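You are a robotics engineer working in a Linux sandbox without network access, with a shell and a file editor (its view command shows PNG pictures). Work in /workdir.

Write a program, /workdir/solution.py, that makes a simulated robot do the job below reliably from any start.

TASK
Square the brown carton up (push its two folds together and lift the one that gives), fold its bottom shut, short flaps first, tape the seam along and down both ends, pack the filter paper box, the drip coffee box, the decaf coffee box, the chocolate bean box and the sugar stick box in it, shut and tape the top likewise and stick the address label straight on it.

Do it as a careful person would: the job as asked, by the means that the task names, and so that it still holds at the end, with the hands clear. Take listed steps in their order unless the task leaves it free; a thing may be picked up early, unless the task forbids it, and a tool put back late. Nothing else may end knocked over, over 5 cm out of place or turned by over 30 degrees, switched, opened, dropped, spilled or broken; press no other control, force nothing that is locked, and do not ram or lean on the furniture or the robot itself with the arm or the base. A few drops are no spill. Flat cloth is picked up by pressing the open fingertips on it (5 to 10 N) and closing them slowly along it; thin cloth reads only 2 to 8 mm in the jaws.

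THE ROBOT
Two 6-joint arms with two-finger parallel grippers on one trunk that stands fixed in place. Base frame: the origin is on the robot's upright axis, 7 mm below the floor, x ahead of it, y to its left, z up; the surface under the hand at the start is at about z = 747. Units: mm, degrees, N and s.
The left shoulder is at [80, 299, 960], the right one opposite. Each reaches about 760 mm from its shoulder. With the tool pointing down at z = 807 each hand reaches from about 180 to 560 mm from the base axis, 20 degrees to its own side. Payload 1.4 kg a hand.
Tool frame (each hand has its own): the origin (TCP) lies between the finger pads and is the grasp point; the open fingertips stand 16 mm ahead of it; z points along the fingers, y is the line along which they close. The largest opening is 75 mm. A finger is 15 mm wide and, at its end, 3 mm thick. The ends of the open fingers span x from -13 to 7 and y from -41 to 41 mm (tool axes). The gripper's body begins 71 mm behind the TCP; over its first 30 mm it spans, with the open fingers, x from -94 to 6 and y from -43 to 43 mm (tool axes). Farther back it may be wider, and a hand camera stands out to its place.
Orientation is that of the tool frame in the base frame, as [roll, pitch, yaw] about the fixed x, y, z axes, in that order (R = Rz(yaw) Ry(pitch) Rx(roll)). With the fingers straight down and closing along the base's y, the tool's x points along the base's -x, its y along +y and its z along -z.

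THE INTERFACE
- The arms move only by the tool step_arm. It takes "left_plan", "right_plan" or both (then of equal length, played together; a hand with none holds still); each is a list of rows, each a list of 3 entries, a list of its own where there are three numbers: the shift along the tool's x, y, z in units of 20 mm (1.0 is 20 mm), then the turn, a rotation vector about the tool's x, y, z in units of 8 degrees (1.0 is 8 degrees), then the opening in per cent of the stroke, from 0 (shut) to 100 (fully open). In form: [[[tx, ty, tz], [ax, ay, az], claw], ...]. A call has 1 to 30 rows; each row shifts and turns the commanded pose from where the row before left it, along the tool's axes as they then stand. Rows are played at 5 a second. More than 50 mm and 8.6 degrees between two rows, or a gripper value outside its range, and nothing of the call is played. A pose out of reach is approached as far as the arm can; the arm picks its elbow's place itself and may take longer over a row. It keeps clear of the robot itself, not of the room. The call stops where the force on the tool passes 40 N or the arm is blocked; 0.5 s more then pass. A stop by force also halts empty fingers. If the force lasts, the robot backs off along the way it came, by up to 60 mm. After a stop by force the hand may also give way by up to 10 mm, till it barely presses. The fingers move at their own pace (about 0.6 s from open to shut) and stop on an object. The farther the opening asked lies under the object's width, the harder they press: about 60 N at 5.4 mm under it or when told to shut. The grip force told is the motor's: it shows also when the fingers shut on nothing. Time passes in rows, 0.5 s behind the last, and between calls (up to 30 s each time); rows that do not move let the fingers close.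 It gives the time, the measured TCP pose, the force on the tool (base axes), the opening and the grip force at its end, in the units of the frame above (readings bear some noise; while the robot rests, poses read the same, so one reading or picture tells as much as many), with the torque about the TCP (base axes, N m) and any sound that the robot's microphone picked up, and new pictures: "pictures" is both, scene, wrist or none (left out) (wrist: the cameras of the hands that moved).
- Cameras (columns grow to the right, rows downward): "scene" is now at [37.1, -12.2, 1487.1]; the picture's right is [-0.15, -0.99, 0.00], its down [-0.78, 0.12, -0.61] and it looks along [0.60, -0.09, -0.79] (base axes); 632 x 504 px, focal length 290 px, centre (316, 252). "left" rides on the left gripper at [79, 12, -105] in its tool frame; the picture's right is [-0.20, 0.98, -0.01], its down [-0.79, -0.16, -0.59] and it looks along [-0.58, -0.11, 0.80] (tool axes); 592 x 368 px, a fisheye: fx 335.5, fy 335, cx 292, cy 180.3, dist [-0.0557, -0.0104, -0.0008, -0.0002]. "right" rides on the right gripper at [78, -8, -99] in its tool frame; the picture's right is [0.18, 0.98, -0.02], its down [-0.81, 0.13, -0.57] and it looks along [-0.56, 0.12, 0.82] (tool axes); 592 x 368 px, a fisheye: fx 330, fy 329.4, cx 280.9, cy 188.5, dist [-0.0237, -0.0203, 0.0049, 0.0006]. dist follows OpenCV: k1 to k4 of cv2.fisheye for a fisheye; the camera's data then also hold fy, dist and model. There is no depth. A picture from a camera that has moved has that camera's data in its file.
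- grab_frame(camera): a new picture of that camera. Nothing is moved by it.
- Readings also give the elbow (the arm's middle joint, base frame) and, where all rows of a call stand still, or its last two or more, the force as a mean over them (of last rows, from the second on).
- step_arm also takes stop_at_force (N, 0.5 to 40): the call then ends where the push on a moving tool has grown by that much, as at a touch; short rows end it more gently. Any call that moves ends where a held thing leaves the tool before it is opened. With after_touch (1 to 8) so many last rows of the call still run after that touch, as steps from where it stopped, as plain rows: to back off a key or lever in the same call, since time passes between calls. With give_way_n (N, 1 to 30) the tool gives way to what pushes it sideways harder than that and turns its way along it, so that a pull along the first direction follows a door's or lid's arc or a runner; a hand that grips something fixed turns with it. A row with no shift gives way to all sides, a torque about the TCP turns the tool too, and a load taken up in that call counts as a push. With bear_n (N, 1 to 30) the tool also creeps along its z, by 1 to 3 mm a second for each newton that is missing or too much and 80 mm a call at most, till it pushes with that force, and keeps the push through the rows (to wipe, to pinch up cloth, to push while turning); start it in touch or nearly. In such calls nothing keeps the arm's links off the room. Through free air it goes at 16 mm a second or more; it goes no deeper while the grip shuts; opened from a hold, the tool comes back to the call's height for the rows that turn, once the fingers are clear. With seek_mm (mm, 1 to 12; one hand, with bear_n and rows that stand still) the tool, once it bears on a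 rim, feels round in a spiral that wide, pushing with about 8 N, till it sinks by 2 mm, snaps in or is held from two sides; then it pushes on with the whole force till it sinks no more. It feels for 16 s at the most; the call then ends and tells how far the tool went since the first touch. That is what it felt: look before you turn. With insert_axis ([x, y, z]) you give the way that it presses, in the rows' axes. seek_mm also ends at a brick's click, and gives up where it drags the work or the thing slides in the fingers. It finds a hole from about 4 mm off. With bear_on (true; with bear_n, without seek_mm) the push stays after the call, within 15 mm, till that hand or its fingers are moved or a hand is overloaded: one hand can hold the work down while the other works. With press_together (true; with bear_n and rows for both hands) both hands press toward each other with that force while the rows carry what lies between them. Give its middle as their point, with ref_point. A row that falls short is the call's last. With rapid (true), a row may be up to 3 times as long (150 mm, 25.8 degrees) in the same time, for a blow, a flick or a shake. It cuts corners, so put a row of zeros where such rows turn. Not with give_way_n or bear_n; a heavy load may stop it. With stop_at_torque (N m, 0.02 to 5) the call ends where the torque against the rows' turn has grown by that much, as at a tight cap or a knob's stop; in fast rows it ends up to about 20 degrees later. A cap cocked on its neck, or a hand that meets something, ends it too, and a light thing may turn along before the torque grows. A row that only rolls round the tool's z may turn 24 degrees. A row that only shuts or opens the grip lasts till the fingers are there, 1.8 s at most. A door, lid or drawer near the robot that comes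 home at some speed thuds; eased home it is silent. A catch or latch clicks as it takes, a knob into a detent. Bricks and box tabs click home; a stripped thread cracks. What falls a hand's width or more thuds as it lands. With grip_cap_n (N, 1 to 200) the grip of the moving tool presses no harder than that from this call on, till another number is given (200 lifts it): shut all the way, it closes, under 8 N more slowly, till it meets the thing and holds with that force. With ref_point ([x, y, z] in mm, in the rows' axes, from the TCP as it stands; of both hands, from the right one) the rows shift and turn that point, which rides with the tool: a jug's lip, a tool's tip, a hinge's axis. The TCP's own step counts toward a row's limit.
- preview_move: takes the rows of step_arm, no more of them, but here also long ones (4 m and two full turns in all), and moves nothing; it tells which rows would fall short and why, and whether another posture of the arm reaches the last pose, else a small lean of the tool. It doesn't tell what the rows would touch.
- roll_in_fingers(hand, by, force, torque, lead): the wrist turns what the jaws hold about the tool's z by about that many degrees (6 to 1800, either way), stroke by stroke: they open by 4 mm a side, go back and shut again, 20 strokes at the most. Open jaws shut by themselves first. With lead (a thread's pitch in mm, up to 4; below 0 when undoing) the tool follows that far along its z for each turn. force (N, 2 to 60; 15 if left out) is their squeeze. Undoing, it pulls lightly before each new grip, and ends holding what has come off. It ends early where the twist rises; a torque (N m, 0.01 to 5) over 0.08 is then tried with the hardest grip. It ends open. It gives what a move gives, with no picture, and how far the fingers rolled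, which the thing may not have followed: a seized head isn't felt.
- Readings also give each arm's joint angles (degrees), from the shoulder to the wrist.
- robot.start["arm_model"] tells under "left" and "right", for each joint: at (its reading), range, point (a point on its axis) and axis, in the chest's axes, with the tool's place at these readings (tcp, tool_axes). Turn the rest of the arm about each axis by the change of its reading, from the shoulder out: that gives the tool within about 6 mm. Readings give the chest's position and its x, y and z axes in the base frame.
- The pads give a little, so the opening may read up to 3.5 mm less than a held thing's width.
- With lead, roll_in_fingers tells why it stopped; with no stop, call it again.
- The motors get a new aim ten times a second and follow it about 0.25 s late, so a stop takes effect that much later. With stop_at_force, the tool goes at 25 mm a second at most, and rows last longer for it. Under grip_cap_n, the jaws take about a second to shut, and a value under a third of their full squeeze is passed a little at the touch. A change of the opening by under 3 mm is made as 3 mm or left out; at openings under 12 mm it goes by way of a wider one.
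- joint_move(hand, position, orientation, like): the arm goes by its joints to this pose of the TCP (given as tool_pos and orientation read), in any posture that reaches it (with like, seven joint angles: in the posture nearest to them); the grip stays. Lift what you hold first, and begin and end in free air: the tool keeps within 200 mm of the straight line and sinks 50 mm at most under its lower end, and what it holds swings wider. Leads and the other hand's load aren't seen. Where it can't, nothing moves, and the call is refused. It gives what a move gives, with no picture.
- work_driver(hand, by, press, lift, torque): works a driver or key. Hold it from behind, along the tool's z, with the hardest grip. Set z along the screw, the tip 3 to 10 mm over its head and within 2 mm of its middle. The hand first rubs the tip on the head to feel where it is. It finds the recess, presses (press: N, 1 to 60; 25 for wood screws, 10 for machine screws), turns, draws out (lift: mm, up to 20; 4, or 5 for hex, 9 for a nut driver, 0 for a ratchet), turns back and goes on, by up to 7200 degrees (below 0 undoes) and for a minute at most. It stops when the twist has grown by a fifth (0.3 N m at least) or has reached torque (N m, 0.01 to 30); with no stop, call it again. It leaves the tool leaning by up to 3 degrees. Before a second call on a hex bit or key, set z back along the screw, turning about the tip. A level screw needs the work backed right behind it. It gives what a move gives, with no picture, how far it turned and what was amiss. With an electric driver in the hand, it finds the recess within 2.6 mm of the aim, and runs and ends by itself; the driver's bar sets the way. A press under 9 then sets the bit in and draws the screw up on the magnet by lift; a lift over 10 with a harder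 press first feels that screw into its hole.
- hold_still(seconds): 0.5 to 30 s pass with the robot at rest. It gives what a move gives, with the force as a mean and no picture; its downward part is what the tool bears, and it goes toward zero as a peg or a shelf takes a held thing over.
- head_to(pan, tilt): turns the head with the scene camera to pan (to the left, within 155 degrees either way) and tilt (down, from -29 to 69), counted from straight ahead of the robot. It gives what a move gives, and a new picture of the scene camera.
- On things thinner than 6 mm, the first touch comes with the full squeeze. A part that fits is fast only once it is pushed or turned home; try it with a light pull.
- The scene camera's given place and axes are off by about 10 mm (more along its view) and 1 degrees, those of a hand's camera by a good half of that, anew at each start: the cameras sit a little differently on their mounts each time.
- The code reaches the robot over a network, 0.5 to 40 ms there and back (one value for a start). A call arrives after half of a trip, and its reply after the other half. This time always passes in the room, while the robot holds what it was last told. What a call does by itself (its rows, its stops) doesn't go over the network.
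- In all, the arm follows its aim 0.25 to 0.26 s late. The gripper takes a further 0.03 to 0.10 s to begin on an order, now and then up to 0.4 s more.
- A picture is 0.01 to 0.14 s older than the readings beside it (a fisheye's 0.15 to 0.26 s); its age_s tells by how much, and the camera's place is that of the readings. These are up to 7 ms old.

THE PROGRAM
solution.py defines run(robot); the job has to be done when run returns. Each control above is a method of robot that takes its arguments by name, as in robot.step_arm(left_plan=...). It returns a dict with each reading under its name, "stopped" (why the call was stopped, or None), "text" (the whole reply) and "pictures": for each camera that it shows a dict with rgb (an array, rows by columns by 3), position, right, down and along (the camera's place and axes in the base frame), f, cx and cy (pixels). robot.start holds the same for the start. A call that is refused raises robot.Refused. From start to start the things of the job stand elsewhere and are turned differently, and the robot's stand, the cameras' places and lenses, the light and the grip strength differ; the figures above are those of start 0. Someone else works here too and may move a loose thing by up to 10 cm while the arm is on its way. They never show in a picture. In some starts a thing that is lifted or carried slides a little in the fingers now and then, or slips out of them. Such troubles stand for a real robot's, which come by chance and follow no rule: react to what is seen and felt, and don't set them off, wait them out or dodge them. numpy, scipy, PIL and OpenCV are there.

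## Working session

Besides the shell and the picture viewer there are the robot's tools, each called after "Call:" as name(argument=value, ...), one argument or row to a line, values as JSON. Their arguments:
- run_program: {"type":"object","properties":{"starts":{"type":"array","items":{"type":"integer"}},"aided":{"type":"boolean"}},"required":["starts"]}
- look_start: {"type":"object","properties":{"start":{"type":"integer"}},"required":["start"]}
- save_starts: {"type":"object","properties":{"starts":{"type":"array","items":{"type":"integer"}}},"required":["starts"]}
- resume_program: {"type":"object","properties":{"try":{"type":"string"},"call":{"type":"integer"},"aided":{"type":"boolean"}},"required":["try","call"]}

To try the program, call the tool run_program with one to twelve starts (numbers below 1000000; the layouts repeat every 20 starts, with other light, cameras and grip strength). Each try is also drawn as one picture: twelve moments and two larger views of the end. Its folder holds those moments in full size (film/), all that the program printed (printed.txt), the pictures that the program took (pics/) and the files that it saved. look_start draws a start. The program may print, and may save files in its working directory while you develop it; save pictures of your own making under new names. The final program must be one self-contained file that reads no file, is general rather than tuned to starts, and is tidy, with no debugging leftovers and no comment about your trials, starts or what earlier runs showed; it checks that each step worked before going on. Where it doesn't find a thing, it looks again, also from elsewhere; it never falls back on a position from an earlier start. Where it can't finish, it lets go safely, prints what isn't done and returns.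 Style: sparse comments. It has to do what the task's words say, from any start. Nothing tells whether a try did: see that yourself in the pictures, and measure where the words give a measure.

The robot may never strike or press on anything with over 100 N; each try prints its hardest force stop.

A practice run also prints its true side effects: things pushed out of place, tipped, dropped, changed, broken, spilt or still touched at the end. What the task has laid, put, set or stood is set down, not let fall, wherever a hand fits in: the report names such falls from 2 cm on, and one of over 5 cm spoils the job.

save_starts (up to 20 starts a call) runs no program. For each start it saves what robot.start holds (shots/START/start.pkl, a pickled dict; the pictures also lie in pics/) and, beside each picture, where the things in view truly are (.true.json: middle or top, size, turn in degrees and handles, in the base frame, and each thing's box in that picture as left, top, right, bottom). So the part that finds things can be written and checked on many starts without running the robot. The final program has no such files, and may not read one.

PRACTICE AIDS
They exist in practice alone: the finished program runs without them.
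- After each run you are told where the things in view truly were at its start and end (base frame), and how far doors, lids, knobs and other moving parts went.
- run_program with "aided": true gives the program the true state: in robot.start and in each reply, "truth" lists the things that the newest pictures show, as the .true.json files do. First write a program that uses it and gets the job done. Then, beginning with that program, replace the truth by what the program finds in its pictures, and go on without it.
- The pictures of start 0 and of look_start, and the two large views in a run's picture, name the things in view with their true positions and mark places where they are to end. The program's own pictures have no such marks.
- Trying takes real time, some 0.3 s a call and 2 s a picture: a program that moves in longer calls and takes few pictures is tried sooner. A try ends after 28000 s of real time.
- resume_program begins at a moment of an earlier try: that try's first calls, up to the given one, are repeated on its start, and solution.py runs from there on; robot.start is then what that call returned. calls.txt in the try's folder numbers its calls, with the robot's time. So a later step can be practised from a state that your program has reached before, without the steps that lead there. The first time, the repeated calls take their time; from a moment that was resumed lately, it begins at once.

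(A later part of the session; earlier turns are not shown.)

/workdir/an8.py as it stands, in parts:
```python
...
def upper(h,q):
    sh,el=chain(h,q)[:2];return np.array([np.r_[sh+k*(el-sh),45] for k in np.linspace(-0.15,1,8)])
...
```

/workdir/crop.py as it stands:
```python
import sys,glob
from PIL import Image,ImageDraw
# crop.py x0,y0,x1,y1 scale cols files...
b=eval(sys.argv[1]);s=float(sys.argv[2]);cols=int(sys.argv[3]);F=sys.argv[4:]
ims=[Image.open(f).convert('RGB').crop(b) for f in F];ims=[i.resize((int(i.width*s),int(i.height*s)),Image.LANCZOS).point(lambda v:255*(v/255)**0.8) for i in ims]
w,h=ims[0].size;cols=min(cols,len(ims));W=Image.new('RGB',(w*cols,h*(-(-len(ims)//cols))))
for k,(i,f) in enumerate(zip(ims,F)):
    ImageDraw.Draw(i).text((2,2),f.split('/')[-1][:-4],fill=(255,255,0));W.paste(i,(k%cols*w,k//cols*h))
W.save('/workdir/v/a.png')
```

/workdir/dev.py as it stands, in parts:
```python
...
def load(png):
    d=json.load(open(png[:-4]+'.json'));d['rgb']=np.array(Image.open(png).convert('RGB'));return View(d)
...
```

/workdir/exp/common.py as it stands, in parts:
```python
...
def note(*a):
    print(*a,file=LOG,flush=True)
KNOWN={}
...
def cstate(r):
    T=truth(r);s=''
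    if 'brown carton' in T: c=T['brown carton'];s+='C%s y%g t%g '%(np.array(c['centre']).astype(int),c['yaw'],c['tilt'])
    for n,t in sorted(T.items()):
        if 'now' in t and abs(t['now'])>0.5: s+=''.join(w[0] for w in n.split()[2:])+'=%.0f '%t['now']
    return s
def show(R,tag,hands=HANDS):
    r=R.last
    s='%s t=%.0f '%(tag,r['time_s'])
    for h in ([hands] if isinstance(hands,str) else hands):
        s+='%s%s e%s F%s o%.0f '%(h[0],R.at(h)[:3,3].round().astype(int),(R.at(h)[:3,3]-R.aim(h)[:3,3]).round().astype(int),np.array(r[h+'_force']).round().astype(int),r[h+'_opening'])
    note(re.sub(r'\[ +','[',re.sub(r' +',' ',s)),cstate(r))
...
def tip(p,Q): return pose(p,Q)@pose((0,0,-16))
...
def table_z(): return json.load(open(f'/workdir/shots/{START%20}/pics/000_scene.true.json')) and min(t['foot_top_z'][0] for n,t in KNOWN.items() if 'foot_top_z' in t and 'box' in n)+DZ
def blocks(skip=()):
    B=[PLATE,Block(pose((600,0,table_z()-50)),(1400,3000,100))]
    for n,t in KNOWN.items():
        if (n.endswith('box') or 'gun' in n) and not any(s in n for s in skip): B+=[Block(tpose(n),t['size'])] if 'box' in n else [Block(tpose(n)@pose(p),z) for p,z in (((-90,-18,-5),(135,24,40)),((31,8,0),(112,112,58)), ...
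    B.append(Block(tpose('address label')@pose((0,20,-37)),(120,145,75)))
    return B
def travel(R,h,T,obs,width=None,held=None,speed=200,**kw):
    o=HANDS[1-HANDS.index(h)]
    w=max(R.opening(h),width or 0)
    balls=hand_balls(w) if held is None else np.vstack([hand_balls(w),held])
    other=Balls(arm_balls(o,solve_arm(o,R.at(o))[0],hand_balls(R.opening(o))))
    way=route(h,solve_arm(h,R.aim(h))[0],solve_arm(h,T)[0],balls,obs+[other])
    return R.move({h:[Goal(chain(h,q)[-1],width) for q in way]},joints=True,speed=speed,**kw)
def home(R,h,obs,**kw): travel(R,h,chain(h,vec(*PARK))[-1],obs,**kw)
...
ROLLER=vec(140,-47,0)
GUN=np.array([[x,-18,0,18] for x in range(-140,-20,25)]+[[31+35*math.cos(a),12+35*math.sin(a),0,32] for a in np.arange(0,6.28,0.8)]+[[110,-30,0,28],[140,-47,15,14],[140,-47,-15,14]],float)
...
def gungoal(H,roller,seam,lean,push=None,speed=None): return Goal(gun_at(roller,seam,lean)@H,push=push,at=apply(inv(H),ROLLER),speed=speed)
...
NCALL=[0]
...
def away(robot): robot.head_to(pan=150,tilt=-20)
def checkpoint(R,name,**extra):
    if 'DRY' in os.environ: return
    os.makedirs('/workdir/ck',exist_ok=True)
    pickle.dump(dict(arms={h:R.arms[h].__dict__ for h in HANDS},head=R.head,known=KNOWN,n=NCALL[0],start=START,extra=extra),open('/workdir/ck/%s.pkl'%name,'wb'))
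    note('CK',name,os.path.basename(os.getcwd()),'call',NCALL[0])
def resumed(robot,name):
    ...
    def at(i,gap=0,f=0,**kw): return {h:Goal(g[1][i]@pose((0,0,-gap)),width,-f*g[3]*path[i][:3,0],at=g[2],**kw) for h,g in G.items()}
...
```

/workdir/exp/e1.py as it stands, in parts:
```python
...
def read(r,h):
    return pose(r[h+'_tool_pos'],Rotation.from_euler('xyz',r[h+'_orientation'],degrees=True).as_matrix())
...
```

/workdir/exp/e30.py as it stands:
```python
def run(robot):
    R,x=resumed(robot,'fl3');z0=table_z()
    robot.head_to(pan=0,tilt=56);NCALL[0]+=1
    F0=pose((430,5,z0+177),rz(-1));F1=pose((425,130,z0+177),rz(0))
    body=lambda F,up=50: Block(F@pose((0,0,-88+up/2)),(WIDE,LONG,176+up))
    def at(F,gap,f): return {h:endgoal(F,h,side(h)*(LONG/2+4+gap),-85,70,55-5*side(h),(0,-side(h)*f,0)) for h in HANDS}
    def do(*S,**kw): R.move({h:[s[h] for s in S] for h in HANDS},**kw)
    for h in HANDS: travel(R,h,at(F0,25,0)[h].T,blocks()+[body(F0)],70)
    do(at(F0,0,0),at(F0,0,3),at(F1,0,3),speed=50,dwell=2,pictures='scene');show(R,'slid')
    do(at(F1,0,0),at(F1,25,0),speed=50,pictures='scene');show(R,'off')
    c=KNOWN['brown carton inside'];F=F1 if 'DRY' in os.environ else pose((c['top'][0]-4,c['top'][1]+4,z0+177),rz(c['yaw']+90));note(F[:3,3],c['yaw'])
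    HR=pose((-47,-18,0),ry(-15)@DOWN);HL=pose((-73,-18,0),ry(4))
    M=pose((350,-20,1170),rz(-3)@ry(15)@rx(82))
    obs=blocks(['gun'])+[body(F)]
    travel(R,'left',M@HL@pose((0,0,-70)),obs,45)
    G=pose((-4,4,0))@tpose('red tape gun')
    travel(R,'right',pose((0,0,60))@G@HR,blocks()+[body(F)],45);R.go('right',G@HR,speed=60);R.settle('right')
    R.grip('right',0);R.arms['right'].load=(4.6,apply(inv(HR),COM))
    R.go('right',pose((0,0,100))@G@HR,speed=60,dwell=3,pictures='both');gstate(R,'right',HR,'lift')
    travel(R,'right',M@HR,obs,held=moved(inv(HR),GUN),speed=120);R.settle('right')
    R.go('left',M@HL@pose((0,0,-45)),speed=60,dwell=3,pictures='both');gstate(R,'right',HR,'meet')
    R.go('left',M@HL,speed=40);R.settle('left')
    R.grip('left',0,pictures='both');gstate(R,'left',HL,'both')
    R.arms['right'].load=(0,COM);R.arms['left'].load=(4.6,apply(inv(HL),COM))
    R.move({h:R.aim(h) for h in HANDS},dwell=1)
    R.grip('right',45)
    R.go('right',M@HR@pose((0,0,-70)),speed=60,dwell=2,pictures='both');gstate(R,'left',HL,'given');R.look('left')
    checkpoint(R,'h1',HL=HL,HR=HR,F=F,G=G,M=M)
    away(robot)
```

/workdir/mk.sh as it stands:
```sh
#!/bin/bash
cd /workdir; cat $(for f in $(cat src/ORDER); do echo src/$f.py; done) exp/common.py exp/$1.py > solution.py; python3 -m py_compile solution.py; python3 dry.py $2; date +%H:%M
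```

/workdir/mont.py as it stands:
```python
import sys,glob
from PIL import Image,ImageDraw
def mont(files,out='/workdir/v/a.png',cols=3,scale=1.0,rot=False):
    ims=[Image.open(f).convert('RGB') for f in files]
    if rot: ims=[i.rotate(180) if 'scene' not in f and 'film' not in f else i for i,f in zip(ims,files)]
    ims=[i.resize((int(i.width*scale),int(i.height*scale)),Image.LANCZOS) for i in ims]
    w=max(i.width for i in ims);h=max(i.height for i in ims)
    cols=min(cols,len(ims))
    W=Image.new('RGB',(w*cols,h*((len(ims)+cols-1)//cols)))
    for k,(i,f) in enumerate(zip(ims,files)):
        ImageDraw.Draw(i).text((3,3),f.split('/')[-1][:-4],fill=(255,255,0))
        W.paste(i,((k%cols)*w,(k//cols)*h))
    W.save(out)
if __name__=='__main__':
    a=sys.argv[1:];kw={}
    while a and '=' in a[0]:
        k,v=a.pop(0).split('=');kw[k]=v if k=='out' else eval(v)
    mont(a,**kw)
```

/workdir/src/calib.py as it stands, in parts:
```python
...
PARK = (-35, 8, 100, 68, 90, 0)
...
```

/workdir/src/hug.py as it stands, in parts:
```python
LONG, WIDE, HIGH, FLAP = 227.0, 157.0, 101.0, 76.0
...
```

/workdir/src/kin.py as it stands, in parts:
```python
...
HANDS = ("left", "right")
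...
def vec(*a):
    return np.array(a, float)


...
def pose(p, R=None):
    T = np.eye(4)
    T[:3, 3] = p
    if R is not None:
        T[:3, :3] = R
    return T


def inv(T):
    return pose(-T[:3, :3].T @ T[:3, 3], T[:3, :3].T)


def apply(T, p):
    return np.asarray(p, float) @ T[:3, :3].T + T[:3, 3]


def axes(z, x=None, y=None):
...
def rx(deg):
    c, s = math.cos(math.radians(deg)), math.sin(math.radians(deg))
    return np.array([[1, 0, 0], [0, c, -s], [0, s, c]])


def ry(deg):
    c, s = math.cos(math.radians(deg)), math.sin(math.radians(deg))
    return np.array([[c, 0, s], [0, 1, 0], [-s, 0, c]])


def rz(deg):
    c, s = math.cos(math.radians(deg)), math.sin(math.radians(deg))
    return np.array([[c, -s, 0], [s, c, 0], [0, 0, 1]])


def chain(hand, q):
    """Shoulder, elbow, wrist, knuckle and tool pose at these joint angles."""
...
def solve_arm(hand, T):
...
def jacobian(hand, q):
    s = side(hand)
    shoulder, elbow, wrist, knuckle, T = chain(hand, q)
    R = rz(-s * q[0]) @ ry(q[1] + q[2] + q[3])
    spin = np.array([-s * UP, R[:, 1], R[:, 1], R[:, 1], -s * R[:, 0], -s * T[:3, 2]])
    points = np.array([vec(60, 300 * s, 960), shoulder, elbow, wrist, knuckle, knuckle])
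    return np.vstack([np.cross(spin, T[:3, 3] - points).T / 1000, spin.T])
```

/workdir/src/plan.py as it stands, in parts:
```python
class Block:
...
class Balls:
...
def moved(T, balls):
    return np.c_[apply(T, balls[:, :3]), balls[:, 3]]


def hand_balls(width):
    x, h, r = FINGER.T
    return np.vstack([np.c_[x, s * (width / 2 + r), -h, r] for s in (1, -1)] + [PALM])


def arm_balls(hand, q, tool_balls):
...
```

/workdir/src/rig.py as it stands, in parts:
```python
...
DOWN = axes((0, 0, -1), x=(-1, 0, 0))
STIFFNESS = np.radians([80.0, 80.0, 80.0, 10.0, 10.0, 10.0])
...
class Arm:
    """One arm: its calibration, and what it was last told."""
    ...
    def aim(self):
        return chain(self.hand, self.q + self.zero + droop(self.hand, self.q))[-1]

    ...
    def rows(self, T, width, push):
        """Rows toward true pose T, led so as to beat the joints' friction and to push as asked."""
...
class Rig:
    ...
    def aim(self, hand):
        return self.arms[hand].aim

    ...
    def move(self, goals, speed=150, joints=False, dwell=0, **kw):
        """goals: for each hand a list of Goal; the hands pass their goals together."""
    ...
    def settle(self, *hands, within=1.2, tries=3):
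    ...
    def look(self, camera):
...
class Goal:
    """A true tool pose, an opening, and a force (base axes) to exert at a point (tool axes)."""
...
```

Call:
resume_program(
  try="038_start0",
  call=83,
  aided=true,
)

```text
start 0: the program ran to its end; ended at 253 s after 25 calls; force stops 0; side effects: mo gun is still touched; picture: runs/049_start0/film.png
truly, at the start (base frame, mm): brown carton middle [436.0, 54.0, 748.0], turned -94.0 degrees; filter paper box middle [618.0, 102.0, 761.0], turned 123.0 degrees; brown carton inside top [392.0, 57.0, 825.0], turned -94.0 degrees; drip coffee box middle [556.0, 224.0, 767.0], turned -10.0 degrees; decaf coffee box middle [620.0, 367.0, 767.0], turned 90.0 degrees; chocolate bean box middle [439.0, 298.0, 764.0], turned 178.0 degrees; sugar stick box middle [324.0, 360.0, 762.0], turned 8.0 degrees; address label middle [374.0, -428.0, 822.0], turned -94.0 degrees; brown carton back bottom flap middle [338.0, -90.0, 758.0], turned to 0.0 degrees (shut 90.0, open 0.0); brown carton front bottom flap middle [348.0, 60.0, 748.0], turned to 0.0 degrees (shut 90.0, open 0.0); brown carton back wall middle [427.0, -95.0, 758.0], turned to 178.0 degrees (shut 90.0, open 0.0); brown carton left bottom flap middle [354.0, 95.0, 755.0], turned to 0.0 degrees (shut 90.0, open 0.0); brown carton left wall middle [439.0, 89.0, 755.0], turned to 2.0 degrees (shut 90.0, open 0.0); brown carton back top flap middle [516.0, -101.0, 758.0], turned to 0.0 degrees (shut 90.0, open 0.0); brown carton front top flap middle [525.0, 49.0, 748.0], turned to 0.0 degrees (shut 90.0, open 0.0); brown carton left top flap middle [523.0, 84.0, 755.0], turned to 0.0 degrees (shut 90.0, open 0.0)
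truly, at the end (base frame, mm): brown carton middle [367.0, 119.0, 873.0], turned -91.0 degrees; chocolate bean box middle [439.0, 298.0, 764.0], turned 178.0 degrees; sugar stick box middle [324.0, 360.0, 762.0], turned 8.0 degrees; address label middle [374.0, -428.0, 822.0], turned -94.0 degrees; red tape gun middle [353.0, -17.0, 1170.0], turned -1.0 degrees; brown carton front bottom flap middle [397.0, 118.0, 947.0], turned to 52.0 degrees (shut 90.0, open 0.0); brown carton right bottom flap middle [444.0, 40.0, 918.0], turned to 92.8 degrees (shut 90.0, open 0.0); brown carton back bottom flap middle [495.0, 109.0, 952.0], turned to 42.7 degrees (shut 90.0, open 0.0); brown carton right wall middle [441.0, 2.0, 873.0], turned to 87.4 degrees (shut 90.0, open 0.0); brown carton left bottom flap middle [444.0, 188.0, 918.0], turned to 93.1 degrees (shut 90.0, open 0.0); brown carton back wall middle [520.0, 109.0, 873.0], turned to 92.6 degrees (shut 90.0, open 0.0); brown carton right top flap middle [441.0, 2.0, 788.0], turned to 0.4 degrees (shut 90.0, open 0.0); brown carton front top flap middle [368.0, 119.0, 784.0], turned to 1.2 degrees (shut 90.0, open 0.0)
truly, parts that move: brown carton back bottom flap turns from 90 (shut) to 0 (open) degrees: 0 at the start, 0 to 48.8 on the way, 42.7 at the end; brown carton front bottom flap turns from 90 (shut) to 0 (open) degrees: 0 at the start, 0 to 52.2 on the way, 52 at the end; brown carton back wall turns from 90 (shut) to 0 (open) degrees: 178 at the start, 92.6 to 178 on the way, 92.6 at the end; brown carton left bottom flap turns from 90 (shut) to 0 (open) degrees: 0 at the start, 0 to 94.2 on the way, 93.1 at the end; brown carton left wall turns from 90 (shut) to 0 (open) degrees: 2 at the start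, 2 to 87.4 on the way, 87.4 at the end; brown carton back top flap turns from 90 (shut) to 0 (open) degrees: 0 at the start, -0.3 to 0 on the way, -0.2 at the end; brown carton front top flap turns from 90 (shut) to 0 (open) degrees: 0 at the start, 0 to 2 on the way, 1.2 at the end; brown carton left top flap turns from 90 (shut) to 0 (open) degrees: 0 at the start, 0 to 1.1 on the way, 1.1 at the end
```

```bash
cd /workdir && ./L 1 170; ls runs/049_start0/pics | grep png | tr '\n' ' '
```

```text
runs/049_start0
slid t=211 l[422 260 843] e[-1 0 -2] F[-2 1 0] o70 r[421 -1 840] e[-2 1 -3] F[-2 -3 0] o70  C[361 125 873] y-88 t90 bw=93 fbf=52 ftf=1 lbf=94 ltf=1 lw=87 rbf=93 rw=87 
off t=212 l[423 287 844] e[0 2 -2] F[-2 -1 0] o70 r[424 -26 842] e[0 0 -1] F[-1 0 0] o70  C[361 125 873] y-88 t90 bw=93 fbf=52 ftf=1 lbf=94 ltf=1 lw=87 rbf=93 rw=87 
[430.   6. 920.] -90.0
lift t=232 l[270 53 1165] e[-1 2 1] F[1 0 1] o45 r[421 -301 871] e[2 1 -1] F[0 0 -5] o22  C[367 119 873] y-91 t90 bbf=43 fbf=52 lbf=93 rbf=93 rw=87 
    cerr [-3. -1. -2.] herr [-3. -0. -2.] tilt 0 0
meet t=242 l[274 26 1162] e[2 0 -4] F[-1 1 -1] o45 r[302 -19 1164] e[2 1 -1] F[-1 0 -3] o22  C[367 119 873] y-91 t90 bbf=43 bw=93 fbf=52 ftf=1 lbf=93 lw=87 rbf=93 rw=87 
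    cerr [-2. -3. -6.] herr [-1. -5. -2.] tilt 83 82
both t=245 l[276 -19 1171] e[1 0 -1] F[-1 2 0] o22 r[302 -19 1164] e[2 1 -1] F[0 -1 -5] o22  C[367 119 873] y-91 t90 bbf=43 bw=93 fbf=52 ftf=1 lbf=93 lw=87 rbf=93 rw=87 
    cerr [-2. -3. -8.] herr [-0. -5. -4.] tilt 83 82
given t=250 l[277 -19 1173] e[2 0 1] F[0 0 -5] o22 r[280 -86 1179] e[-1 0 0] F[1 1 0] o45  C[367 119 873] y-91 t90 bbf=43 bw=93 fbf=52 ftf=1 lbf=93 rbf=93 rw=87 
    cerr [-1. -6. -8.] herr [-0. -7. -4.] tilt 83 82
CK h1 049_start0 call 107
119_scene.png 120_scene.png 123_scene.png 124_scene.png 133_right.png 133_scene.png 138_left.png 138_scene.png 140_left.png 140_scene.png 143_right.png 143_scene.png 144_left.png 145_scene.png 
```

```bash
cd /workdir && python3 mont.py cols=2 runs/049_start0/pics/{133_right,138_left,144_left,140_scene}.png; cat > exp/e31.py <<'E'
def run(robot):
    R,x=resumed(robot,'h1');z0=table_z();H=x['HL']
    robot.head_to(pan=0,tilt=56);NCALL[0]+=1
    F=pose((439.5,118,z0+177),rz(-1));x['F']=F;seam=89
    body=lambda up=50: Block(F@pose((0,0,-88+up/2)),(WIDE,LONG,176+up))
    def gun(y,z,lean,push=(0,0,0),**kw): return gungoal(H,apply(F,(0,-y,z)),seam,lean,F[:3,:3]@(vec(1,-1,1)*push),**kw)
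    def do(tag,*G,**kw):
        R.move({'left':list(G)},pictures='scene',speed=40,dwell=3,**kw);note(tag,apply(inv(F)@R.at('left')@inv(H),ROLLER).round(),(R.last['left_force']@F[:3,:3]).round(),cstate(R.last)[:24])
    def hold(y,z,width,f=0): return Goal(F@tip((0,-y,z),axes(rx(50)@vec(0,0,-1),x=(0,-1,0))),width,push=vec(0,0,-f))
    gunb=lambda: Balls(moved(R.at('left')@inv(H),GUN))
    travel(R,'right',hold(40,70,70).T,blocks(['gun'])+[body(),gunb()],70)
    R.move({'right':[hold(40,40,70),hold(40,25,60,8),hold(40,15,50,11),hold(40,4,40,13)]},speed=30,dwell=3,pictures='both');show(R,'hold','right')
    travel(R,'left',gun(-160,-45,5).T,blocks(['gun'])+[body(0)],held=moved(inv(H),GUN),speed=120)
    R.settle('left')
    do('up',gun(-125,-45,5),gun(-125,-45,5,(0,4,0)),gun(-125,-10,5,(0,4,0)))
    do('top',gun(-125,0,10,(0,3,0)),gun(-122,8,20,(0,2,-2)),gun(-113,12,25,(0,0,-5)),gun(-65,12,30,(0,0,-6)))
    R.move({'right':[hold(40,4,40,0),hold(70,50,40)]},speed=50,pictures='scene');show(R,'off','right')
    travel(R,'right',chain('right',vec(*PARK))[-1],blocks(['gun'])+[body(0),gunb()],0)
    do('top',gun(0,12,40,(0,0,-6)),gun(100,12,65,(0,0,-6)),gun(108,12,78,(0,0,-5)))
    Q=rz(-140)@ry(40)@rz(155)@DOWN
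    L=lambda z,f=0: Goal(tip(apply(F,(-45,-15,z)),Q),0,vec(0,0,-f))
    travel(R,'right',L(20).T,blocks(['gun'])+[body(0),gunb()],0,speed=120)
    R.move({'right':[L(0),L(0,10)]},speed=30,dwell=2,pictures='both');show(R,'hold')
    checkpoint(R,'h2',**x)
    do('corner',gun(122,10,78,(0,0,-2)),gun(130,2,78),gun(128,-8,78))
    do('wall',gun(125,-10,78,(0,-3,0)))
    do('wall',gun(125,-25,78,(0,-4,0)))
    do('wall',gun(125,-40,78,(0,-4,0)))
    do('wall',gun(125,-55,78,(0,-4,0)))
    checkpoint(R,'h3',**x)
    away(robot)
E
./mk.sh e31
```

```text
         ~~~~~~~~~~~~~~~~~~~~~~~~~~~~~~~~~~~~~~~~~~~~~^^^^^^^
  File "/workdir/solution.py", line 914, in run
    travel(R,'right',hold(40,70,70).T,blocks(['gun'])+[body(),gunb()],70)
    ~~~~~~^^^^^^^^^^^^^^^^^^^^^^^^^^^^^^^^^^^^^^^^^^^^^^^^^^^^^^^^^^^^^^^
  File "/workdir/solution.py", line 779, in travel
    way=route(h,solve_arm(h,R.aim(h))[0],solve_arm(h,T)[0],balls,obs+[other])
  File "/workdir/solution.py", line 672, in route
    raise Trouble("the %s arm finds no free way" % hand)
<run_path>.Trouble: the right arm finds no free way

02:53
```

View /workdir/v/a.png

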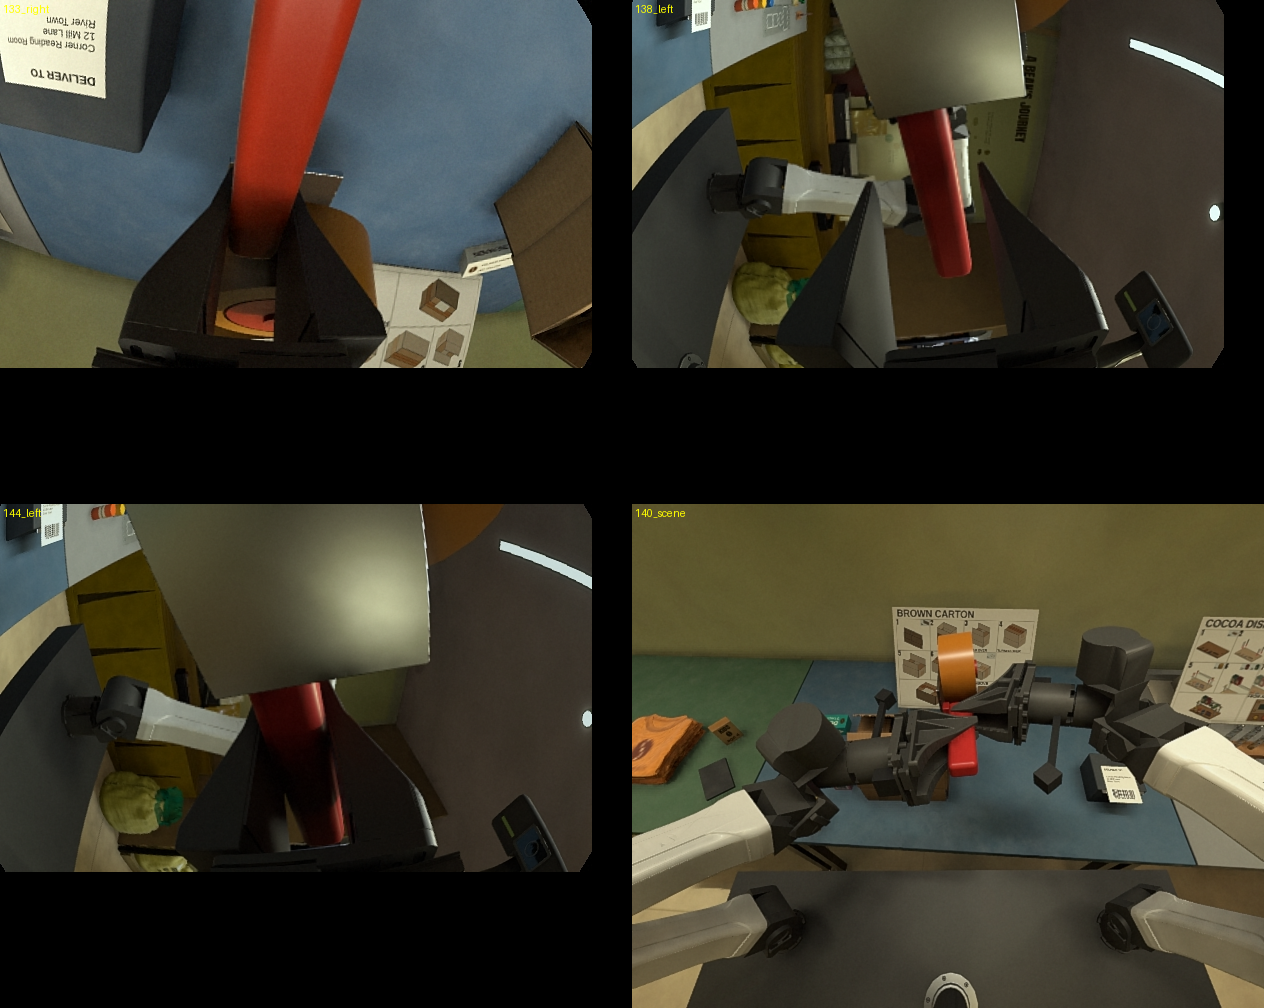

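```bash
cd /workdir && python3 - <<'E'
s=open('exp/e31.py').read()
l="    travel(R,'left',gun(-160,-45,5).T,blocks(['gun'])+[body(0)],held=moved(inv(H),GUN),speed=120)\n"
s=s.replace(l,"").replace("    travel(R,'right',hold(40,70,70)","    home(R,'right',blocks(['gun'])+[body(),gunb()])\n"+l.replace('body(0)','body()')+"    travel(R,'right',hold(40,70,70)")
open('exp/e31.py','w').write(s)
E
./mk.sh e31
```

```text
up [34. 70. 56.] [-0.  0.  0.] 
top [-1. 61.  6.] [-0.  0.  0.] 
top [  -1. -120.   -8.] [-0.  0.  0.] 
corner [  -2. -126.   25.] [-0.  0.  0.] 
wall [  -9. -106.   32.] [-0.  0.  0.] 
wall [ -13. -100.    8.] [-0.  0.  0.] 
wall [ -13. -100.   -7.] [-0.  0.  0.] 
wall [ -12. -101.  -22.] [-0.  0.  0.] 
wall [ -12. -101.  -22.] [-0.  0.  0.] 
dry ok
02:54
```

Call:
resume_program(
  try="049_start0",
  call=107,
  aided=true,
)

```text
start 0: the program ran to its end; ended at 322 s after 23 calls; force stops 0; side effects: mo gun is still touched; picture: runs/050_start0/film.png
truly, at the start (base frame, mm): brown carton middle [436.0, 54.0, 748.0], turned -94.0 degrees; filter paper box middle [618.0, 102.0, 761.0], turned 123.0 degrees; brown carton inside top [392.0, 57.0, 825.0], turned -94.0 degrees; drip coffee box middle [556.0, 224.0, 767.0], turned -10.0 degrees; decaf coffee box middle [620.0, 367.0, 767.0], turned 90.0 degrees; chocolate bean box middle [439.0, 298.0, 764.0], turned 178.0 degrees; sugar stick box middle [324.0, 360.0, 762.0], turned 8.0 degrees; address label middle [374.0, -428.0, 822.0], turned -94.0 degrees; brown carton back bottom flap middle [338.0, -90.0, 758.0], turned to 0.0 degrees (shut 90.0, open 0.0); brown carton front bottom flap middle [348.0, 60.0, 748.0], turned to 0.0 degrees (shut 90.0, open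 0.0); brown carton back wall middle [427.0, -95.0, 758.0], turned to 178.0 degrees (shut 90.0, open 0.0); brown carton left bottom flap middle [354.0, 95.0, 755.0], turned to 0.0 degrees (shut 90.0, open 0.0); brown carton left wall middle [439.0, 89.0, 755.0], turned to 2.0 degrees (shut 90.0, open 0.0); brown carton back top flap middle [516.0, -101.0, 758.0], turned to 0.0 degrees (shut 90.0, open 0.0); brown carton front top flap middle [525.0, 49.0, 748.0], turned to 0.0 degrees (shut 90.0, open 0.0); brown carton left top flap middle [523.0, 84.0, 755.0], turned to 0.0 degrees (shut 90.0, open 0.0)
truly, at the end (base frame, mm): brown carton middle [429.0, -149.0, 873.0], turned -67.0 degrees; filter paper box middle [623.0, 99.0, 761.0], turned 122.0 degrees; drip coffee box middle [558.0, 240.0, 767.0], turned -25.0 degrees; decaf coffee box middle [620.0, 367.0, 767.0], turned 90.0 degrees; chocolate bean box middle [439.0, 298.0, 764.0], turned 178.0 degrees; sugar stick box middle [324.0, 360.0, 762.0], turned 8.0 degrees; address label middle [374.0, -428.0, 822.0], turned -94.0 degrees; brown carton front bottom flap middle [464.0, -135.0, 932.0], turned to 77.3 degrees (shut 90.0, open 0.0); red tape gun middle [427.0, -128.0, 981.0], turned 95.0 degrees; brown carton left wall middle [459.0, -20.0, 873.0], turned to 87.4 degrees (shut 90.0, open 0.0); brown carton back bottom flap middle [546.0, -108.0, 948.0], turned to 51.5 degrees (shut 90.0, open 0.0); brown carton left top flap middle [459.0, -20.0, 788.0], turned to 1.1 degrees (shut 90.0, open 0.0); brown carton left bottom flap middle [472.0, -55.0, 918.0], turned to 92.8 degrees (shut 90.0, open 0.0); brown carton front top flap middle [430.0, -149.0, 784.0], turned to 0.5 degrees (shut 90.0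, open 0.0); brown carton back wall middle [573.0, -96.0, 873.0], turned to 92.6 degrees (shut 90.0, open 0.0); label feeder middle [407.0, -430.0, 784.0], turned -94.0 degrees
truly, parts that move: brown carton back bottom flap turns from 90 (shut) to 0 (open) degrees: 0 at the start, 0 to 88.8 on the way, 51.5 at the end; brown carton front bottom flap turns from 90 (shut) to 0 (open) degrees: 0 at the start, 0 to 90.4 on the way, 77.3 at the end; brown carton back wall turns from 90 (shut) to 0 (open) degrees: 178 at the start, 87.7 to 178 on the way, 92.6 at the end; brown carton left bottom flap turns from 90 (shut) to 0 (open) degrees: 0 at the start, 0 to 94.2 on the way, 92.8 at the end; brown carton left wall turns from 90 (shut) to 0 (open) degrees: 2 at the start, 2 to 91.1 on the way, 87.4 at the end; brown carton back top flap turns from 90 (shut) to 0 (open) degrees: 0 at the start, -0.3 to 1.2 on the way, 1.2 at the end; brown carton front top flap turns from 90 (shut) to 0 (open) degrees: 0 at the start, 0 to 2 on the way, 0.5 at the end; brown carton left top flap turns from 90 (shut) to 0 (open) degrees: 0 at the start, 0 to 1.1 on the way, 1.1 at the end
```

```bash
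cd /workdir && ./L 1 170; ls runs/050_start0/pics | grep png | tr '\n' ' '
```

```text
runs/050_start0
hold t=269 r[438 65 930] e[-1 0 -5] F[0 0 14] o40  C[367 119 873] y-91 t90 bbf=89 bw=93 fbf=90 lbf=93 rbf=93 rw=87 
  !call 116  heard: rip
up [  1. 125.  -9.] [ 1.  4. -6.] C[364 114 873] y-90 t90 
top [-32. 117. -12.] [ 0.  5. -5.] C[359 105 873] y-87 t90 
  !call 118  heard: snap
off t=283 r[439 35 977] e[1 0 -3] F[-1 1 -1] o40  C[353  60 873] y-90 t90 bbf=52 bw=88 fbf=56 ftf=1 rbf=93 rw=92 
top [  -6. -111.   -8.] [-2.  4. -2.] C[ 427 -160  873] y-68 t
hold t=311 l[433 -188 1004] e[-2 5 -1] F[-1 3 -1] o22 r[356 64 873] e[-30 -34 -60] F[0 -1 1] o0  C[ 427 -160  873] y-68 t90 bbf=52 bw=89 fbf=66 ftf=1 lbf=93 ltf=1 lw=91 r
CK h2 050_start0 call 124
corner [  -5. -126.    4.] [-0.  0. -4.] C[ 429 -161  873] y-68 t
wall [ -11. -113.    5.] [ 1. -2. -4.] C[ 427 -154  873] y-67 t
wall [ -12. -106.    0.] [-1. -0. -2.] C[ 429 -150  873] y-67 t
wall [ -12. -104.   -2.] [-1. -1. -0.] C[ 429 -149  873] y-67 t
wall [ -13. -102.   -2.] [-1.  1.  1.] C[ 429 -149  873] y-67 t
CK h3 050_start0 call 129
147_left.png 148_scene.png 153_right.png 153_scene.png 157_scene.png 158_scene.png 159_scene.png 161_scene.png 162_scene.png 165_right.png 165_scene.png 166_scene.png 167_scene.png 168_scene.png 169_scene.png 170_scene.png 171_scene.png 
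```

```bash
cd /workdir
cat > exp/e32.py <<'E'
def run(robot):
    R,x=resumed(robot,'h1');z0=table_z();H=x['HL']
    robot.head_to(pan=0,tilt=56);NCALL[0]+=1
    F=pose((439.5,118,z0+177),rz(-1));x['F']=F;S=F@pose((0,0,0),rz(-90))
    body=lambda up=50: Block(F@pose((0,0,-88+up/2)),(WIDE,LONG,176+up))
    nose=apply(inv(H),ROLLER)
    def tool(s,z,lean): return S@pose((s,0,z),ry(lean)@axes((0,1,0),x=(0,0,-1)))@pose(-ROLLER)@H
    drag=np.zeros(3)
    def lead(s,z,lean,press=(0,0,0),within=3,tries=5):
        press=vec(*press);free=press==0;drag[~free]=0;T=tool(s,z,lean)
        J=jacobian('left',solve_arm('left',T)[0]);J=S[:3,:3].T@(J[:3]+np.cross(J[3:].T,T[:3,:3]@nose/1000).T)
        C=1000*J/np.degrees(STIFFNESS)@J.T
        for i in range(tries):
            R.move({'left':Goal(T,push=S[:3,:3]@(press+drag),at=nose)},speed=40,dwell=1)
            p=apply(inv(S)@R.at('left'),nose);e=(vec(s,0,z)-p)[free]
            note((s,z),p.round(),drag.round(1),(R.last['left_force']@S[:3,:3]).round())
            if np.abs(e).max()<within: break
            drag[free]+=np.clip(0.7*np.linalg.solve(C[np.ix_(free,free)],e),-1.5,1.5)
    def hold(y,z,width,f=0): return Goal(F@tip((0,-y,z),axes(rx(50)@vec(0,0,-1),x=(0,-1,0))),width,push=vec(0,0,-f))
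    gunb=lambda: Balls(moved(R.at('left')@inv(H),GUN))
    home(R,'right',blocks(['gun'])+[body(),gunb()])
    travel(R,'left',tool(-160,-45,5),blocks(['gun'])+[body()],held=moved(inv(H),GUN),speed=120)
    travel(R,'right',hold(40,70,70).T,blocks(['gun'])+[body(),gunb()],70)
    R.move({'right':[hold(40,40,70),hold(40,25,60,8),hold(40,15,50,11),hold(40,4,40,20)]},speed=30,dwell=3,pictures='both');show(R,'hold','right')
    checkpoint(R,'h2',**x)
    lead(-130,-45,5);lead(-125,-45,5,(4,0,0),6);lead(-125,-25,5,(4,0,0),8);lead(-125,-10,5,(4,0,0),5)
    lead(-127,-5,10,within=10);lead(-126,18,20,within=4);lead(-108,18,25,within=4);R.look('scene');note(cstate(R.last))
    lead(-108,12,25,(0,0,-5),6);lead(-85,12,30,(0,0,-6),10);lead(-60,12,30,(0,0,-6),10);R.look('scene');note(cstate(R.last))
    R.move({'right':[hold(40,4,40,0),hold(70,50,40)]},speed=50,pictures='scene');show(R,'off','right')
    travel(R,'right',chain('right',vec(*PARK))[-1],blocks(['gun'])+[body(0),gunb()],0)
    lead(0,12,45,(0,0,-6),12);lead(60,12,60,(0,0,-6),10);lead(90,12,78,(0,0,-6),6)
    Q=rz(-140)@ry(40)@rz(155)@DOWN
    L=lambda z,f=0: Goal(tip(apply(F,(-45,-15,z)),Q),0,vec(0,0,-f))
    lead(104,12,78,(0,0,-5),5)
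    travel(R,'right',L(20).T,blocks(['gun'])+[body(0),gunb()],0,speed=120)
    R.move({'right':[L(0),L(0,14)]},speed=30,dwell=2,pictures='both');show(R,'hold')
    checkpoint(R,'h3',**x)
    lead(112,14,78,within=10);lead(130,14,78,within=4);lead(130,-10,78,within=4)
    lead(125,-10,78,(-4,0,0),6);lead(125,-30,78,(-4,0,0),6);lead(125,-50,78,(-4,0,0),6);R.look('scene');note(cstate(R.last))
    checkpoint(R,'h4',**x)
    away(robot)
E
./mk.sh e32
```

```text
(0, 12) [4. 0. 6.] [-1.   0.6  0. ] [-0. -0.  0.]
(60, 12) [69. -0. -1.] [-1.   0.6  0. ] [-0. -0.  0.]
(90, 12) [101.   0. -14.] [-1.   0.6  0. ] [-0. -0.  0.]
(90, 12) [ 93.   0. -10.] [-2.5  1.3  0. ] [-0. -0.  0.]
(104, 12) [103.  -0.  -1.] [-2.5  1.3  0. ] [-0. -0.  0.]
(112, 14) [100.  -1.  47.] [-2.5  1.3  0. ] [-0. -0.  0.]
(112, 14) [105.  -1.  31.] [-2.   1.  -1.5] [-0. -0.  0.]
(112, 14) [109.  -1.  19.] [-1.6  0.9 -2.7] [-0. -0.  0.]
(112, 14) [109.  -1.  19.] [-1.6  0.9 -2.7] [-0. -0.  0.]
  File "/workdir/solution.py", line 917, in lead
    R.move({'left':Goal(T,push=S[:3,:3]@(press+drag),at=nose)},speed=40,dwell=1)
    ~~~~~~^^^^^^^^^^^^^^^^^^^^^^^^^^^^^^^^^^^^^^^^^^^^^^^^^^^^^^^^^^^^^^^^^^^^^^
  File "/workdir/solution.py", line 329, in move
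    self.arms[h].motor_angles(g.T)
    ~~~~~~~~~~~~~~~~~~~~~~~~~^^^^^
  File "/workdir/solution.py", line 233, in motor_angles
    raise Trouble("the %s hand cannot reach %s" % (self.hand, T[:3, 3].round()))
<run_path>.Trouble: the left hand cannot reach [ 434. -214. 1007.]

02:57
```

```bash
cd /workdir && python3 - <<'E'
a=open('exp/e30.py').read();b=open('exp/e32.py').read()
a=a.replace("ry(4))","ry(-4))").replace("(425,130,","(430,135,").replace("    away(robot)\n","")
a=a.replace("c=KNOWN['brown carton inside'];F=F1 if 'DRY' in os.environ else pose((c['top'][0]-4,c['top'][1]+4,z0+177),rz(c['yaw']+90))","c=KNOWN['brown carton'];F=F1 if 'DRY' in os.environ else pose((c['centre'][0]-4,c['centre'][1]+4,z0+177),rz(c['yaw']+90))@pose((76.5,-3,0))")
a=a.replace("    checkpoint(R,'h1',HL=HL,HR=HR,F=F,G=G,M=M)\n","    x=dict(HL=HL,HR=HR,F=F,G=G,M=M);checkpoint(R,'h1',**x);H=HL;S=F@pose((0,0,0),rz(-90))\n")
open('exp/e33.py','w').write(a+''.join(b.splitlines(True)[4:]))
E
./mk.sh e33
```

```text
(130, 14) [129.  -0.  16.] [-1.6  0.9 -3.2] [-0. -0.  0.]
(130, -10) [128.  -1. -13.] [-1.6  0.9 -3.2] [-0. -0.  0.]
(125, -10) [109.  -4.   3.] [ 0.   0.9 -3.2] [-0. -0.  0.]
(125, -10) [112.  -1.  -6.] [ 0.   1.4 -4.3] [-0. -0.  0.]
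(125, -30) [110.  -2. -38.] [ 0.   1.4 -4.3] [-0. -0.  0.]
(125, -30) [110.  -0. -32.] [ 0.   1.6 -3.7] [-0. -0.  0.]
(125, -50) [110.  -0. -52.] [ 0.   1.6 -3.7] [-0. -0.  0.]


dry ok
02:57
```

Call:
resume_program(
  try="038_start0",
  call=83,
  aided=true,
)

```text
start 0: the program crashed; ended at 325 s after 58 calls; force stops 0; side effects: mo carton front bottom is still touched; mo gun is still touched; picture: runs/051_start0/film.png
truly, at the start (base frame, mm): brown carton middle [436.0, 54.0, 748.0], turned -94.0 degrees; filter paper box middle [618.0, 102.0, 761.0], turned 123.0 degrees; brown carton inside top [392.0, 57.0, 825.0], turned -94.0 degrees; drip coffee box middle [556.0, 224.0, 767.0], turned -10.0 degrees; decaf coffee box middle [620.0, 367.0, 767.0], turned 90.0 degrees; chocolate bean box middle [439.0, 298.0, 764.0], turned 178.0 degrees; sugar stick box middle [324.0, 360.0, 762.0], turned 8.0 degrees; address label middle [374.0, -428.0, 822.0], turned -94.0 degrees; brown carton back bottom flap middle [338.0, -90.0, 758.0], turned to 0.0 degrees (shut 90.0, open 0.0); brown carton front bottom flap middle [348.0, 60.0, 748.0], turned to 0.0 degrees (shut 90.0, open 0.0); brown carton back wall middle [427.0, -95.0, 758.0], turned to 178.0 degrees (shut 90.0, open 0.0); brown carton left bottom flap middle [354.0, 95.0, 755.0], turned to 0.0 degrees (shut 90.0, open 0.0); brown carton left wall middle [439.0, 89.0, 755.0], turned to 2.0 degrees (shut 90.0, open 0.0); brown carton back top flap middle [516.0, -101.0, 758.0], turned to 0.0 degrees (shut 90.0, open 0.0); brown carton front top flap middle [525.0, 49.0, 748.0], turned to 0.0 degrees (shut 90.0, open 0.0); brown carton left top flap middle [523.0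, 84.0, 755.0], turned to 0.0 degrees (shut 90.0, open 0.0)
truly, at the end (base frame, mm): brown carton middle [363.0, 130.0, 873.0], turned -88.0 degrees; decaf coffee box middle [620.0, 367.0, 767.0], turned 90.0 degrees; chocolate bean box middle [439.0, 298.0, 764.0], turned 178.0 degrees; sugar stick box middle [324.0, 360.0, 762.0], turned 8.0 degrees; address label middle [374.0, -428.0, 822.0], turned -94.0 degrees; brown carton front bottom flap middle [401.0, 132.0, 924.0], turned to 90.4 degrees (shut 90.0, open 0.0); brown carton right bottom flap middle [444.0, 56.0, 918.0], turned to 92.7 degrees (shut 90.0, open 0.0); brown carton back bottom flap middle [478.0, 128.0, 924.0], turned to 90.0 degrees (shut 90.0, open 0.0); red tape gun middle [438.0, -125.0, 972.0], turned 92.0 degrees; brown carton left bottom flap middle [435.0, 203.0, 918.0], turned to 93.5 degrees (shut 90.0, open 0.0); brown carton right wall middle [443.0, 18.0, 873.0], turned to 87.4 degrees (shut 90.0, open 0.0); brown carton front top flap middle [363.0, 130.0, 784.0], turned to 0.1 degrees (shut 90.0, open 0.0); brown carton right top flap middle [443.0, 18.0, 788.0], turned to 0.4 degrees (shut 90.0, open 0.0); label feeder middle [407.0, -430.0, 784.0], turned -94.0 degrees; carton leaflet middle [790.0, -43.0, 879.0], turned -94.0 degrees
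truly, parts that move: brown carton back bottom flap turns from 90 (shut) to 0 (open) degrees: 0 at the start, 0 to 90 on the way, 90 at the end; brown carton front bottom flap turns from 90 (shut) to 0 (open) degrees: 0 at the start, 0 to 90.4 on the way, 90.4 at the end; brown carton back wall turns from 90 (shut) to 0 (open) degrees: 178 at the start, 92.6 to 178 on the way, 92.6 at the end; brown carton left bottom flap turns from 90 (shut) to 0 (open) degrees: 0 at the start, 0 to 94.2 on the way, 93.5 at the end; brown carton left wall turns from 90 (shut) to 0 (open) degrees: 2 at the start, 2 to 87.4 on the way, 87.4 at the end; brown carton back top flap turns from 90 (shut) to 0 (open) degrees: 0 at the start, -0.3 to 0.4 on the way, 0.4 at the end; brown carton front top flap turns from 90 (shut) to 0 (open) degrees: 0 at the start, 0 to 2 on the way, 0.1 at the end; brown carton left top flap turns from 90 (shut) to 0 (open) degrees: 0 at the start, 0 to 1.1 on the way, 1.1 at the end
Traceback (most recent call last):
  File "solution.py", line 966, in run
    lead(125,-10,78,(-4,0,0),6);lead(125,-30,78,(-4,0,0),6);lead(125,-50,78,(-4,0,0),6);R.look('scene');note(cstate(R.last))
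                                ~~~~^^^^^^^^^^^^^^^^^^^^^^^
  File "solution.py", line 941, in lead
    R.move({'left':Goal(T,push=S[:3,:3]@(press+drag),at=nose)},speed=40,dwell=1)
    ~~~~~~^^^^^^^^^^^^^^^^^^^^^^^^^^^^^^^^^^^^^^^^^^^^^^^^^^^^^^^^^^^^^^^^^^^^^^
  File "solution.py", line 343, in move
    return self.play(paths, **kw)
           ~~~~~~~~~^^^^^^^^^^^^^
  File "solution.py", line 299, in play
    raise Trouble(reply["stopped"] or "an arm fell short of its goal")
<run_path>.Trouble: an arm fell short of its goal
```

```bash
cd /workdir && ./L 1 130 | tail -n +8; ls runs/051_start0/pics | grep png | tail -8 | tr '\n' ' '
```

```text
    cerr [-0. -4. -4.] herr [ 0. -5. -4.] tilt 82 82
both t=245 l[274 -18 1172] e[0 1 0] F[-1 0 0] o22 r[300 -20 1165] e[1 0 0] F[-2 0 -4] o22  C[361 130 873] y-88 t90 bbf=49 bw=93 fb
    cerr [ 0. -3. -3.] herr [ 1. -5. -3.] tilt 83 82
given t=251 l[275 -17 1175] e[0 1 3] F[1 1 -5] o22 r[281 -86 1180] e[-1 0 1] F[0 0 -1] o45  C[361 130 873] y-88 t90 bbf=49 bw=93 f
    cerr [ 1. -6. -3.] herr [ 2. -7. -3.] tilt 83 82
CK h1 051_start0 call 107
hold t=269 r[430 77 925] e[-5 -4 -9] F[0 1 21] o40  C[361 130 873] y-88 t90 bbf=90 bw=93 fbf=90 lbf=94 rbf=93 rw=87 
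CK h2 051_start0 call 111
(-130, -45) [-132.    1.  -47.] [0. 0. 0.] [-1. -1. -4.]
(-125, -45) [-127.    1.  -47.] [0. 0. 0.] [-5. -0. -4.]
  !call 114  heard: rip
(-125, -25) [-127.    1.  -25.] [0. 0. 0.] [-5.  1. -6.]
  !call 115  heard: rip
(-125, -10) [-127.    1.  -10.] [0. 0. 0.] [-5.  1. -5.]
(-127, -5) [-131.    0.   -8.] [0. 0. 0.] [ 1. -1. -4.]
(-126, 18) [-125.    2.   15.] [0. 0. 0.] [-1. -1. -7.]
(-108, 18) [-109.    3.   19.] [0. 0. 0.] [-1.  0. -4.]
C[361 130 873] y-88 t90 bbf=90 bw=93 fbf=90 lbf=94 rbf=93 rw=87 
  !call 120  heard: rip
(-108, 12) [-109.    4.   17.] [0. 0. 0.] [ 0. -1.  4.]
(-85, 12) [-97.   0.  16.] [0. 0. 0.] [-2. -1.  3.]
  !call 122  heard: rip
(-85, 12) [-94.   1.  16.] [ 1. -1.  0.] [-1.  0.  3.]
  !call 123  heard: rip
(-60, 12) [-66.   1.  16.] [ 1. -1.  0.] [-1. -0.  3.]
C[361 130 873] y-88 t90 bbf=90 bw=93 fbf=90 ftf=1 rbf=93 rw=87 
off t=287 r[437 50 979] e[1 -1 -2] F[0 0 -1] o40  C[361 130 873] y-88 t90 bbf=90 bw=93 fbf=90 ftf=1 rbf=93 rw=87 
  !call 127  heard: rip, rip
(0, 12) [-2. -1. 15.] [ 1. -1.  0.] [-2. -1.  3.]
  !call 128  heard: rip, rip
(60, 12) [58. -5. 14.] [ 1. -1.  0.] [-2.  1.  2.]
  !call 129  heard: rip
(90, 12) [87. -6. 12.] [ 1. -1.  0.] [-3.  0.  2.]
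(90, 12) [88. -6. 12.] [ 1.  -0.4  0. ] [-2. -0.  1.]
  !call 131  heard: rip
(104, 12) [103.  -4.  12.] [ 1.  -0.4  0. ] [-4. -0.  0.]
hold t=317 l[440 -172 1006] e[-4 1 2] F[0 2 1] o22 r[378 109 930] e[-3 -2 -2] F[-1 -1 19] o0  C[362 130 873] y-88 t90 bbf=90 fbf=9
CK h3 051_start0 call 134
(112, 14) [114.  -2.  16.] [ 1.  -0.4  0. ] [-2. -0. -4.]
(130, 14) [133.   0.  15.] [ 1.  -0.4  0. ] [-5. -1. -4.]
(130, -10) [134.  -1.  -8.] [ 1.  -0.4  0. ] [ 1.  1. -3.]
(130, -10) [132.  -1. -12.] [ 0.2  0.1 -0.3] [ 0.  0. -4.]
  !call 139  heard: rip
(125, -10) [123.  -4. -14.] [ 0.   0.1 -0.3] [ 8.  1. -4.]
  !call 140  left hand out of reach, : row 1 (row 1: the arm would meet the other arm; short by 12.0 mm and 1.0 degrees)
144_left.png 149_right.png 149_scene.png 157_scene.png 162_scene.png 163_scene.png 173_right.png 173_scene.png 
```

```bash
cd /workdir && cat > t3.py <<'E'
from an8 import *
d=pickle.load(open('ck/h3.pkl','rb'));x=d['extra'];H=x['HL'];F=x['F'];S=F@pose((0,0,0),rz(-90))
A={}
for h in HANDS: A[h]=Arm.__new__(Arm);A[h].__dict__.update(d['arms'][h])
nose=apply(inv(H),ROLLER)
def tool(s,z,lean): return S@pose((s,0,z),ry(lean)@axes((0,1,0),x=(0,0,-1)))@pose(-ROLLER)@H
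def B(h,T):
    q=solve_arm(h,T)[0];return np.vstack([arm_balls(h,q,hand_balls(22)),upper(h,q)])
def cl(a,b):
    D=cdist(a[:,:3],b[:,:3])-a[:,3:]-b[:,3];i,j=np.unravel_index(D.argmin(),D.shape);return '%d (%d,%d)'%(D.min(),i,j)
print(len(hand_balls(0)),A['right'].sent[:3,3],A['right'].aim[:3,3])
for s,z,f in ((104,12,(1,0,-5)),(130,14,(1,0,0)),(130,-10,(1,0,0)),(125,-10,(-4,0,0)),(125,-17,(-4,0,0))):
    g=Goal(tool(s,z,78),push=S[:3,:3]@f,at=nose);c=A['left'].rows(g.T,0,g.push)
    print(s,z,c[:3,3].round(),[cl(B('left',a),B('right',b)) for a in (c,g.T) for b in (A['right'].sent,A['right'].aim)])
E
python3 t3.py; python3 crop.py 100,150,560,450 2 1 runs/051_start0/pics/173_scene.png
```

```text
48 [339.59  53.9  850.7 ] [381.2  110.45 932.22]
104 12 [ 434. -185. 1023.] ['13 (52,52)', '40 (52,52)', '16 (52,52)', '46 (52,52)']
130 14 [ 434. -210. 1044.] ['13 (52,52)', '39 (52,52)', '25 (52,52)', '54 (53,52)']
130 -10 [ 434. -210. 1015.] ['30 (52,52)', '53 (49,63)', '38 (53,52)', '51 (54,47)']
125 -10 [ 445. -179. 1025.] ['14 (52,52)', '44 (52,52)', '36 (53,52)', '54 (54,47)']
125 -17 [ 446. -181. 1000.] ['30 (52,52)', '57 (54,47)', '39 (53,52)', '51 (54,47)']
```

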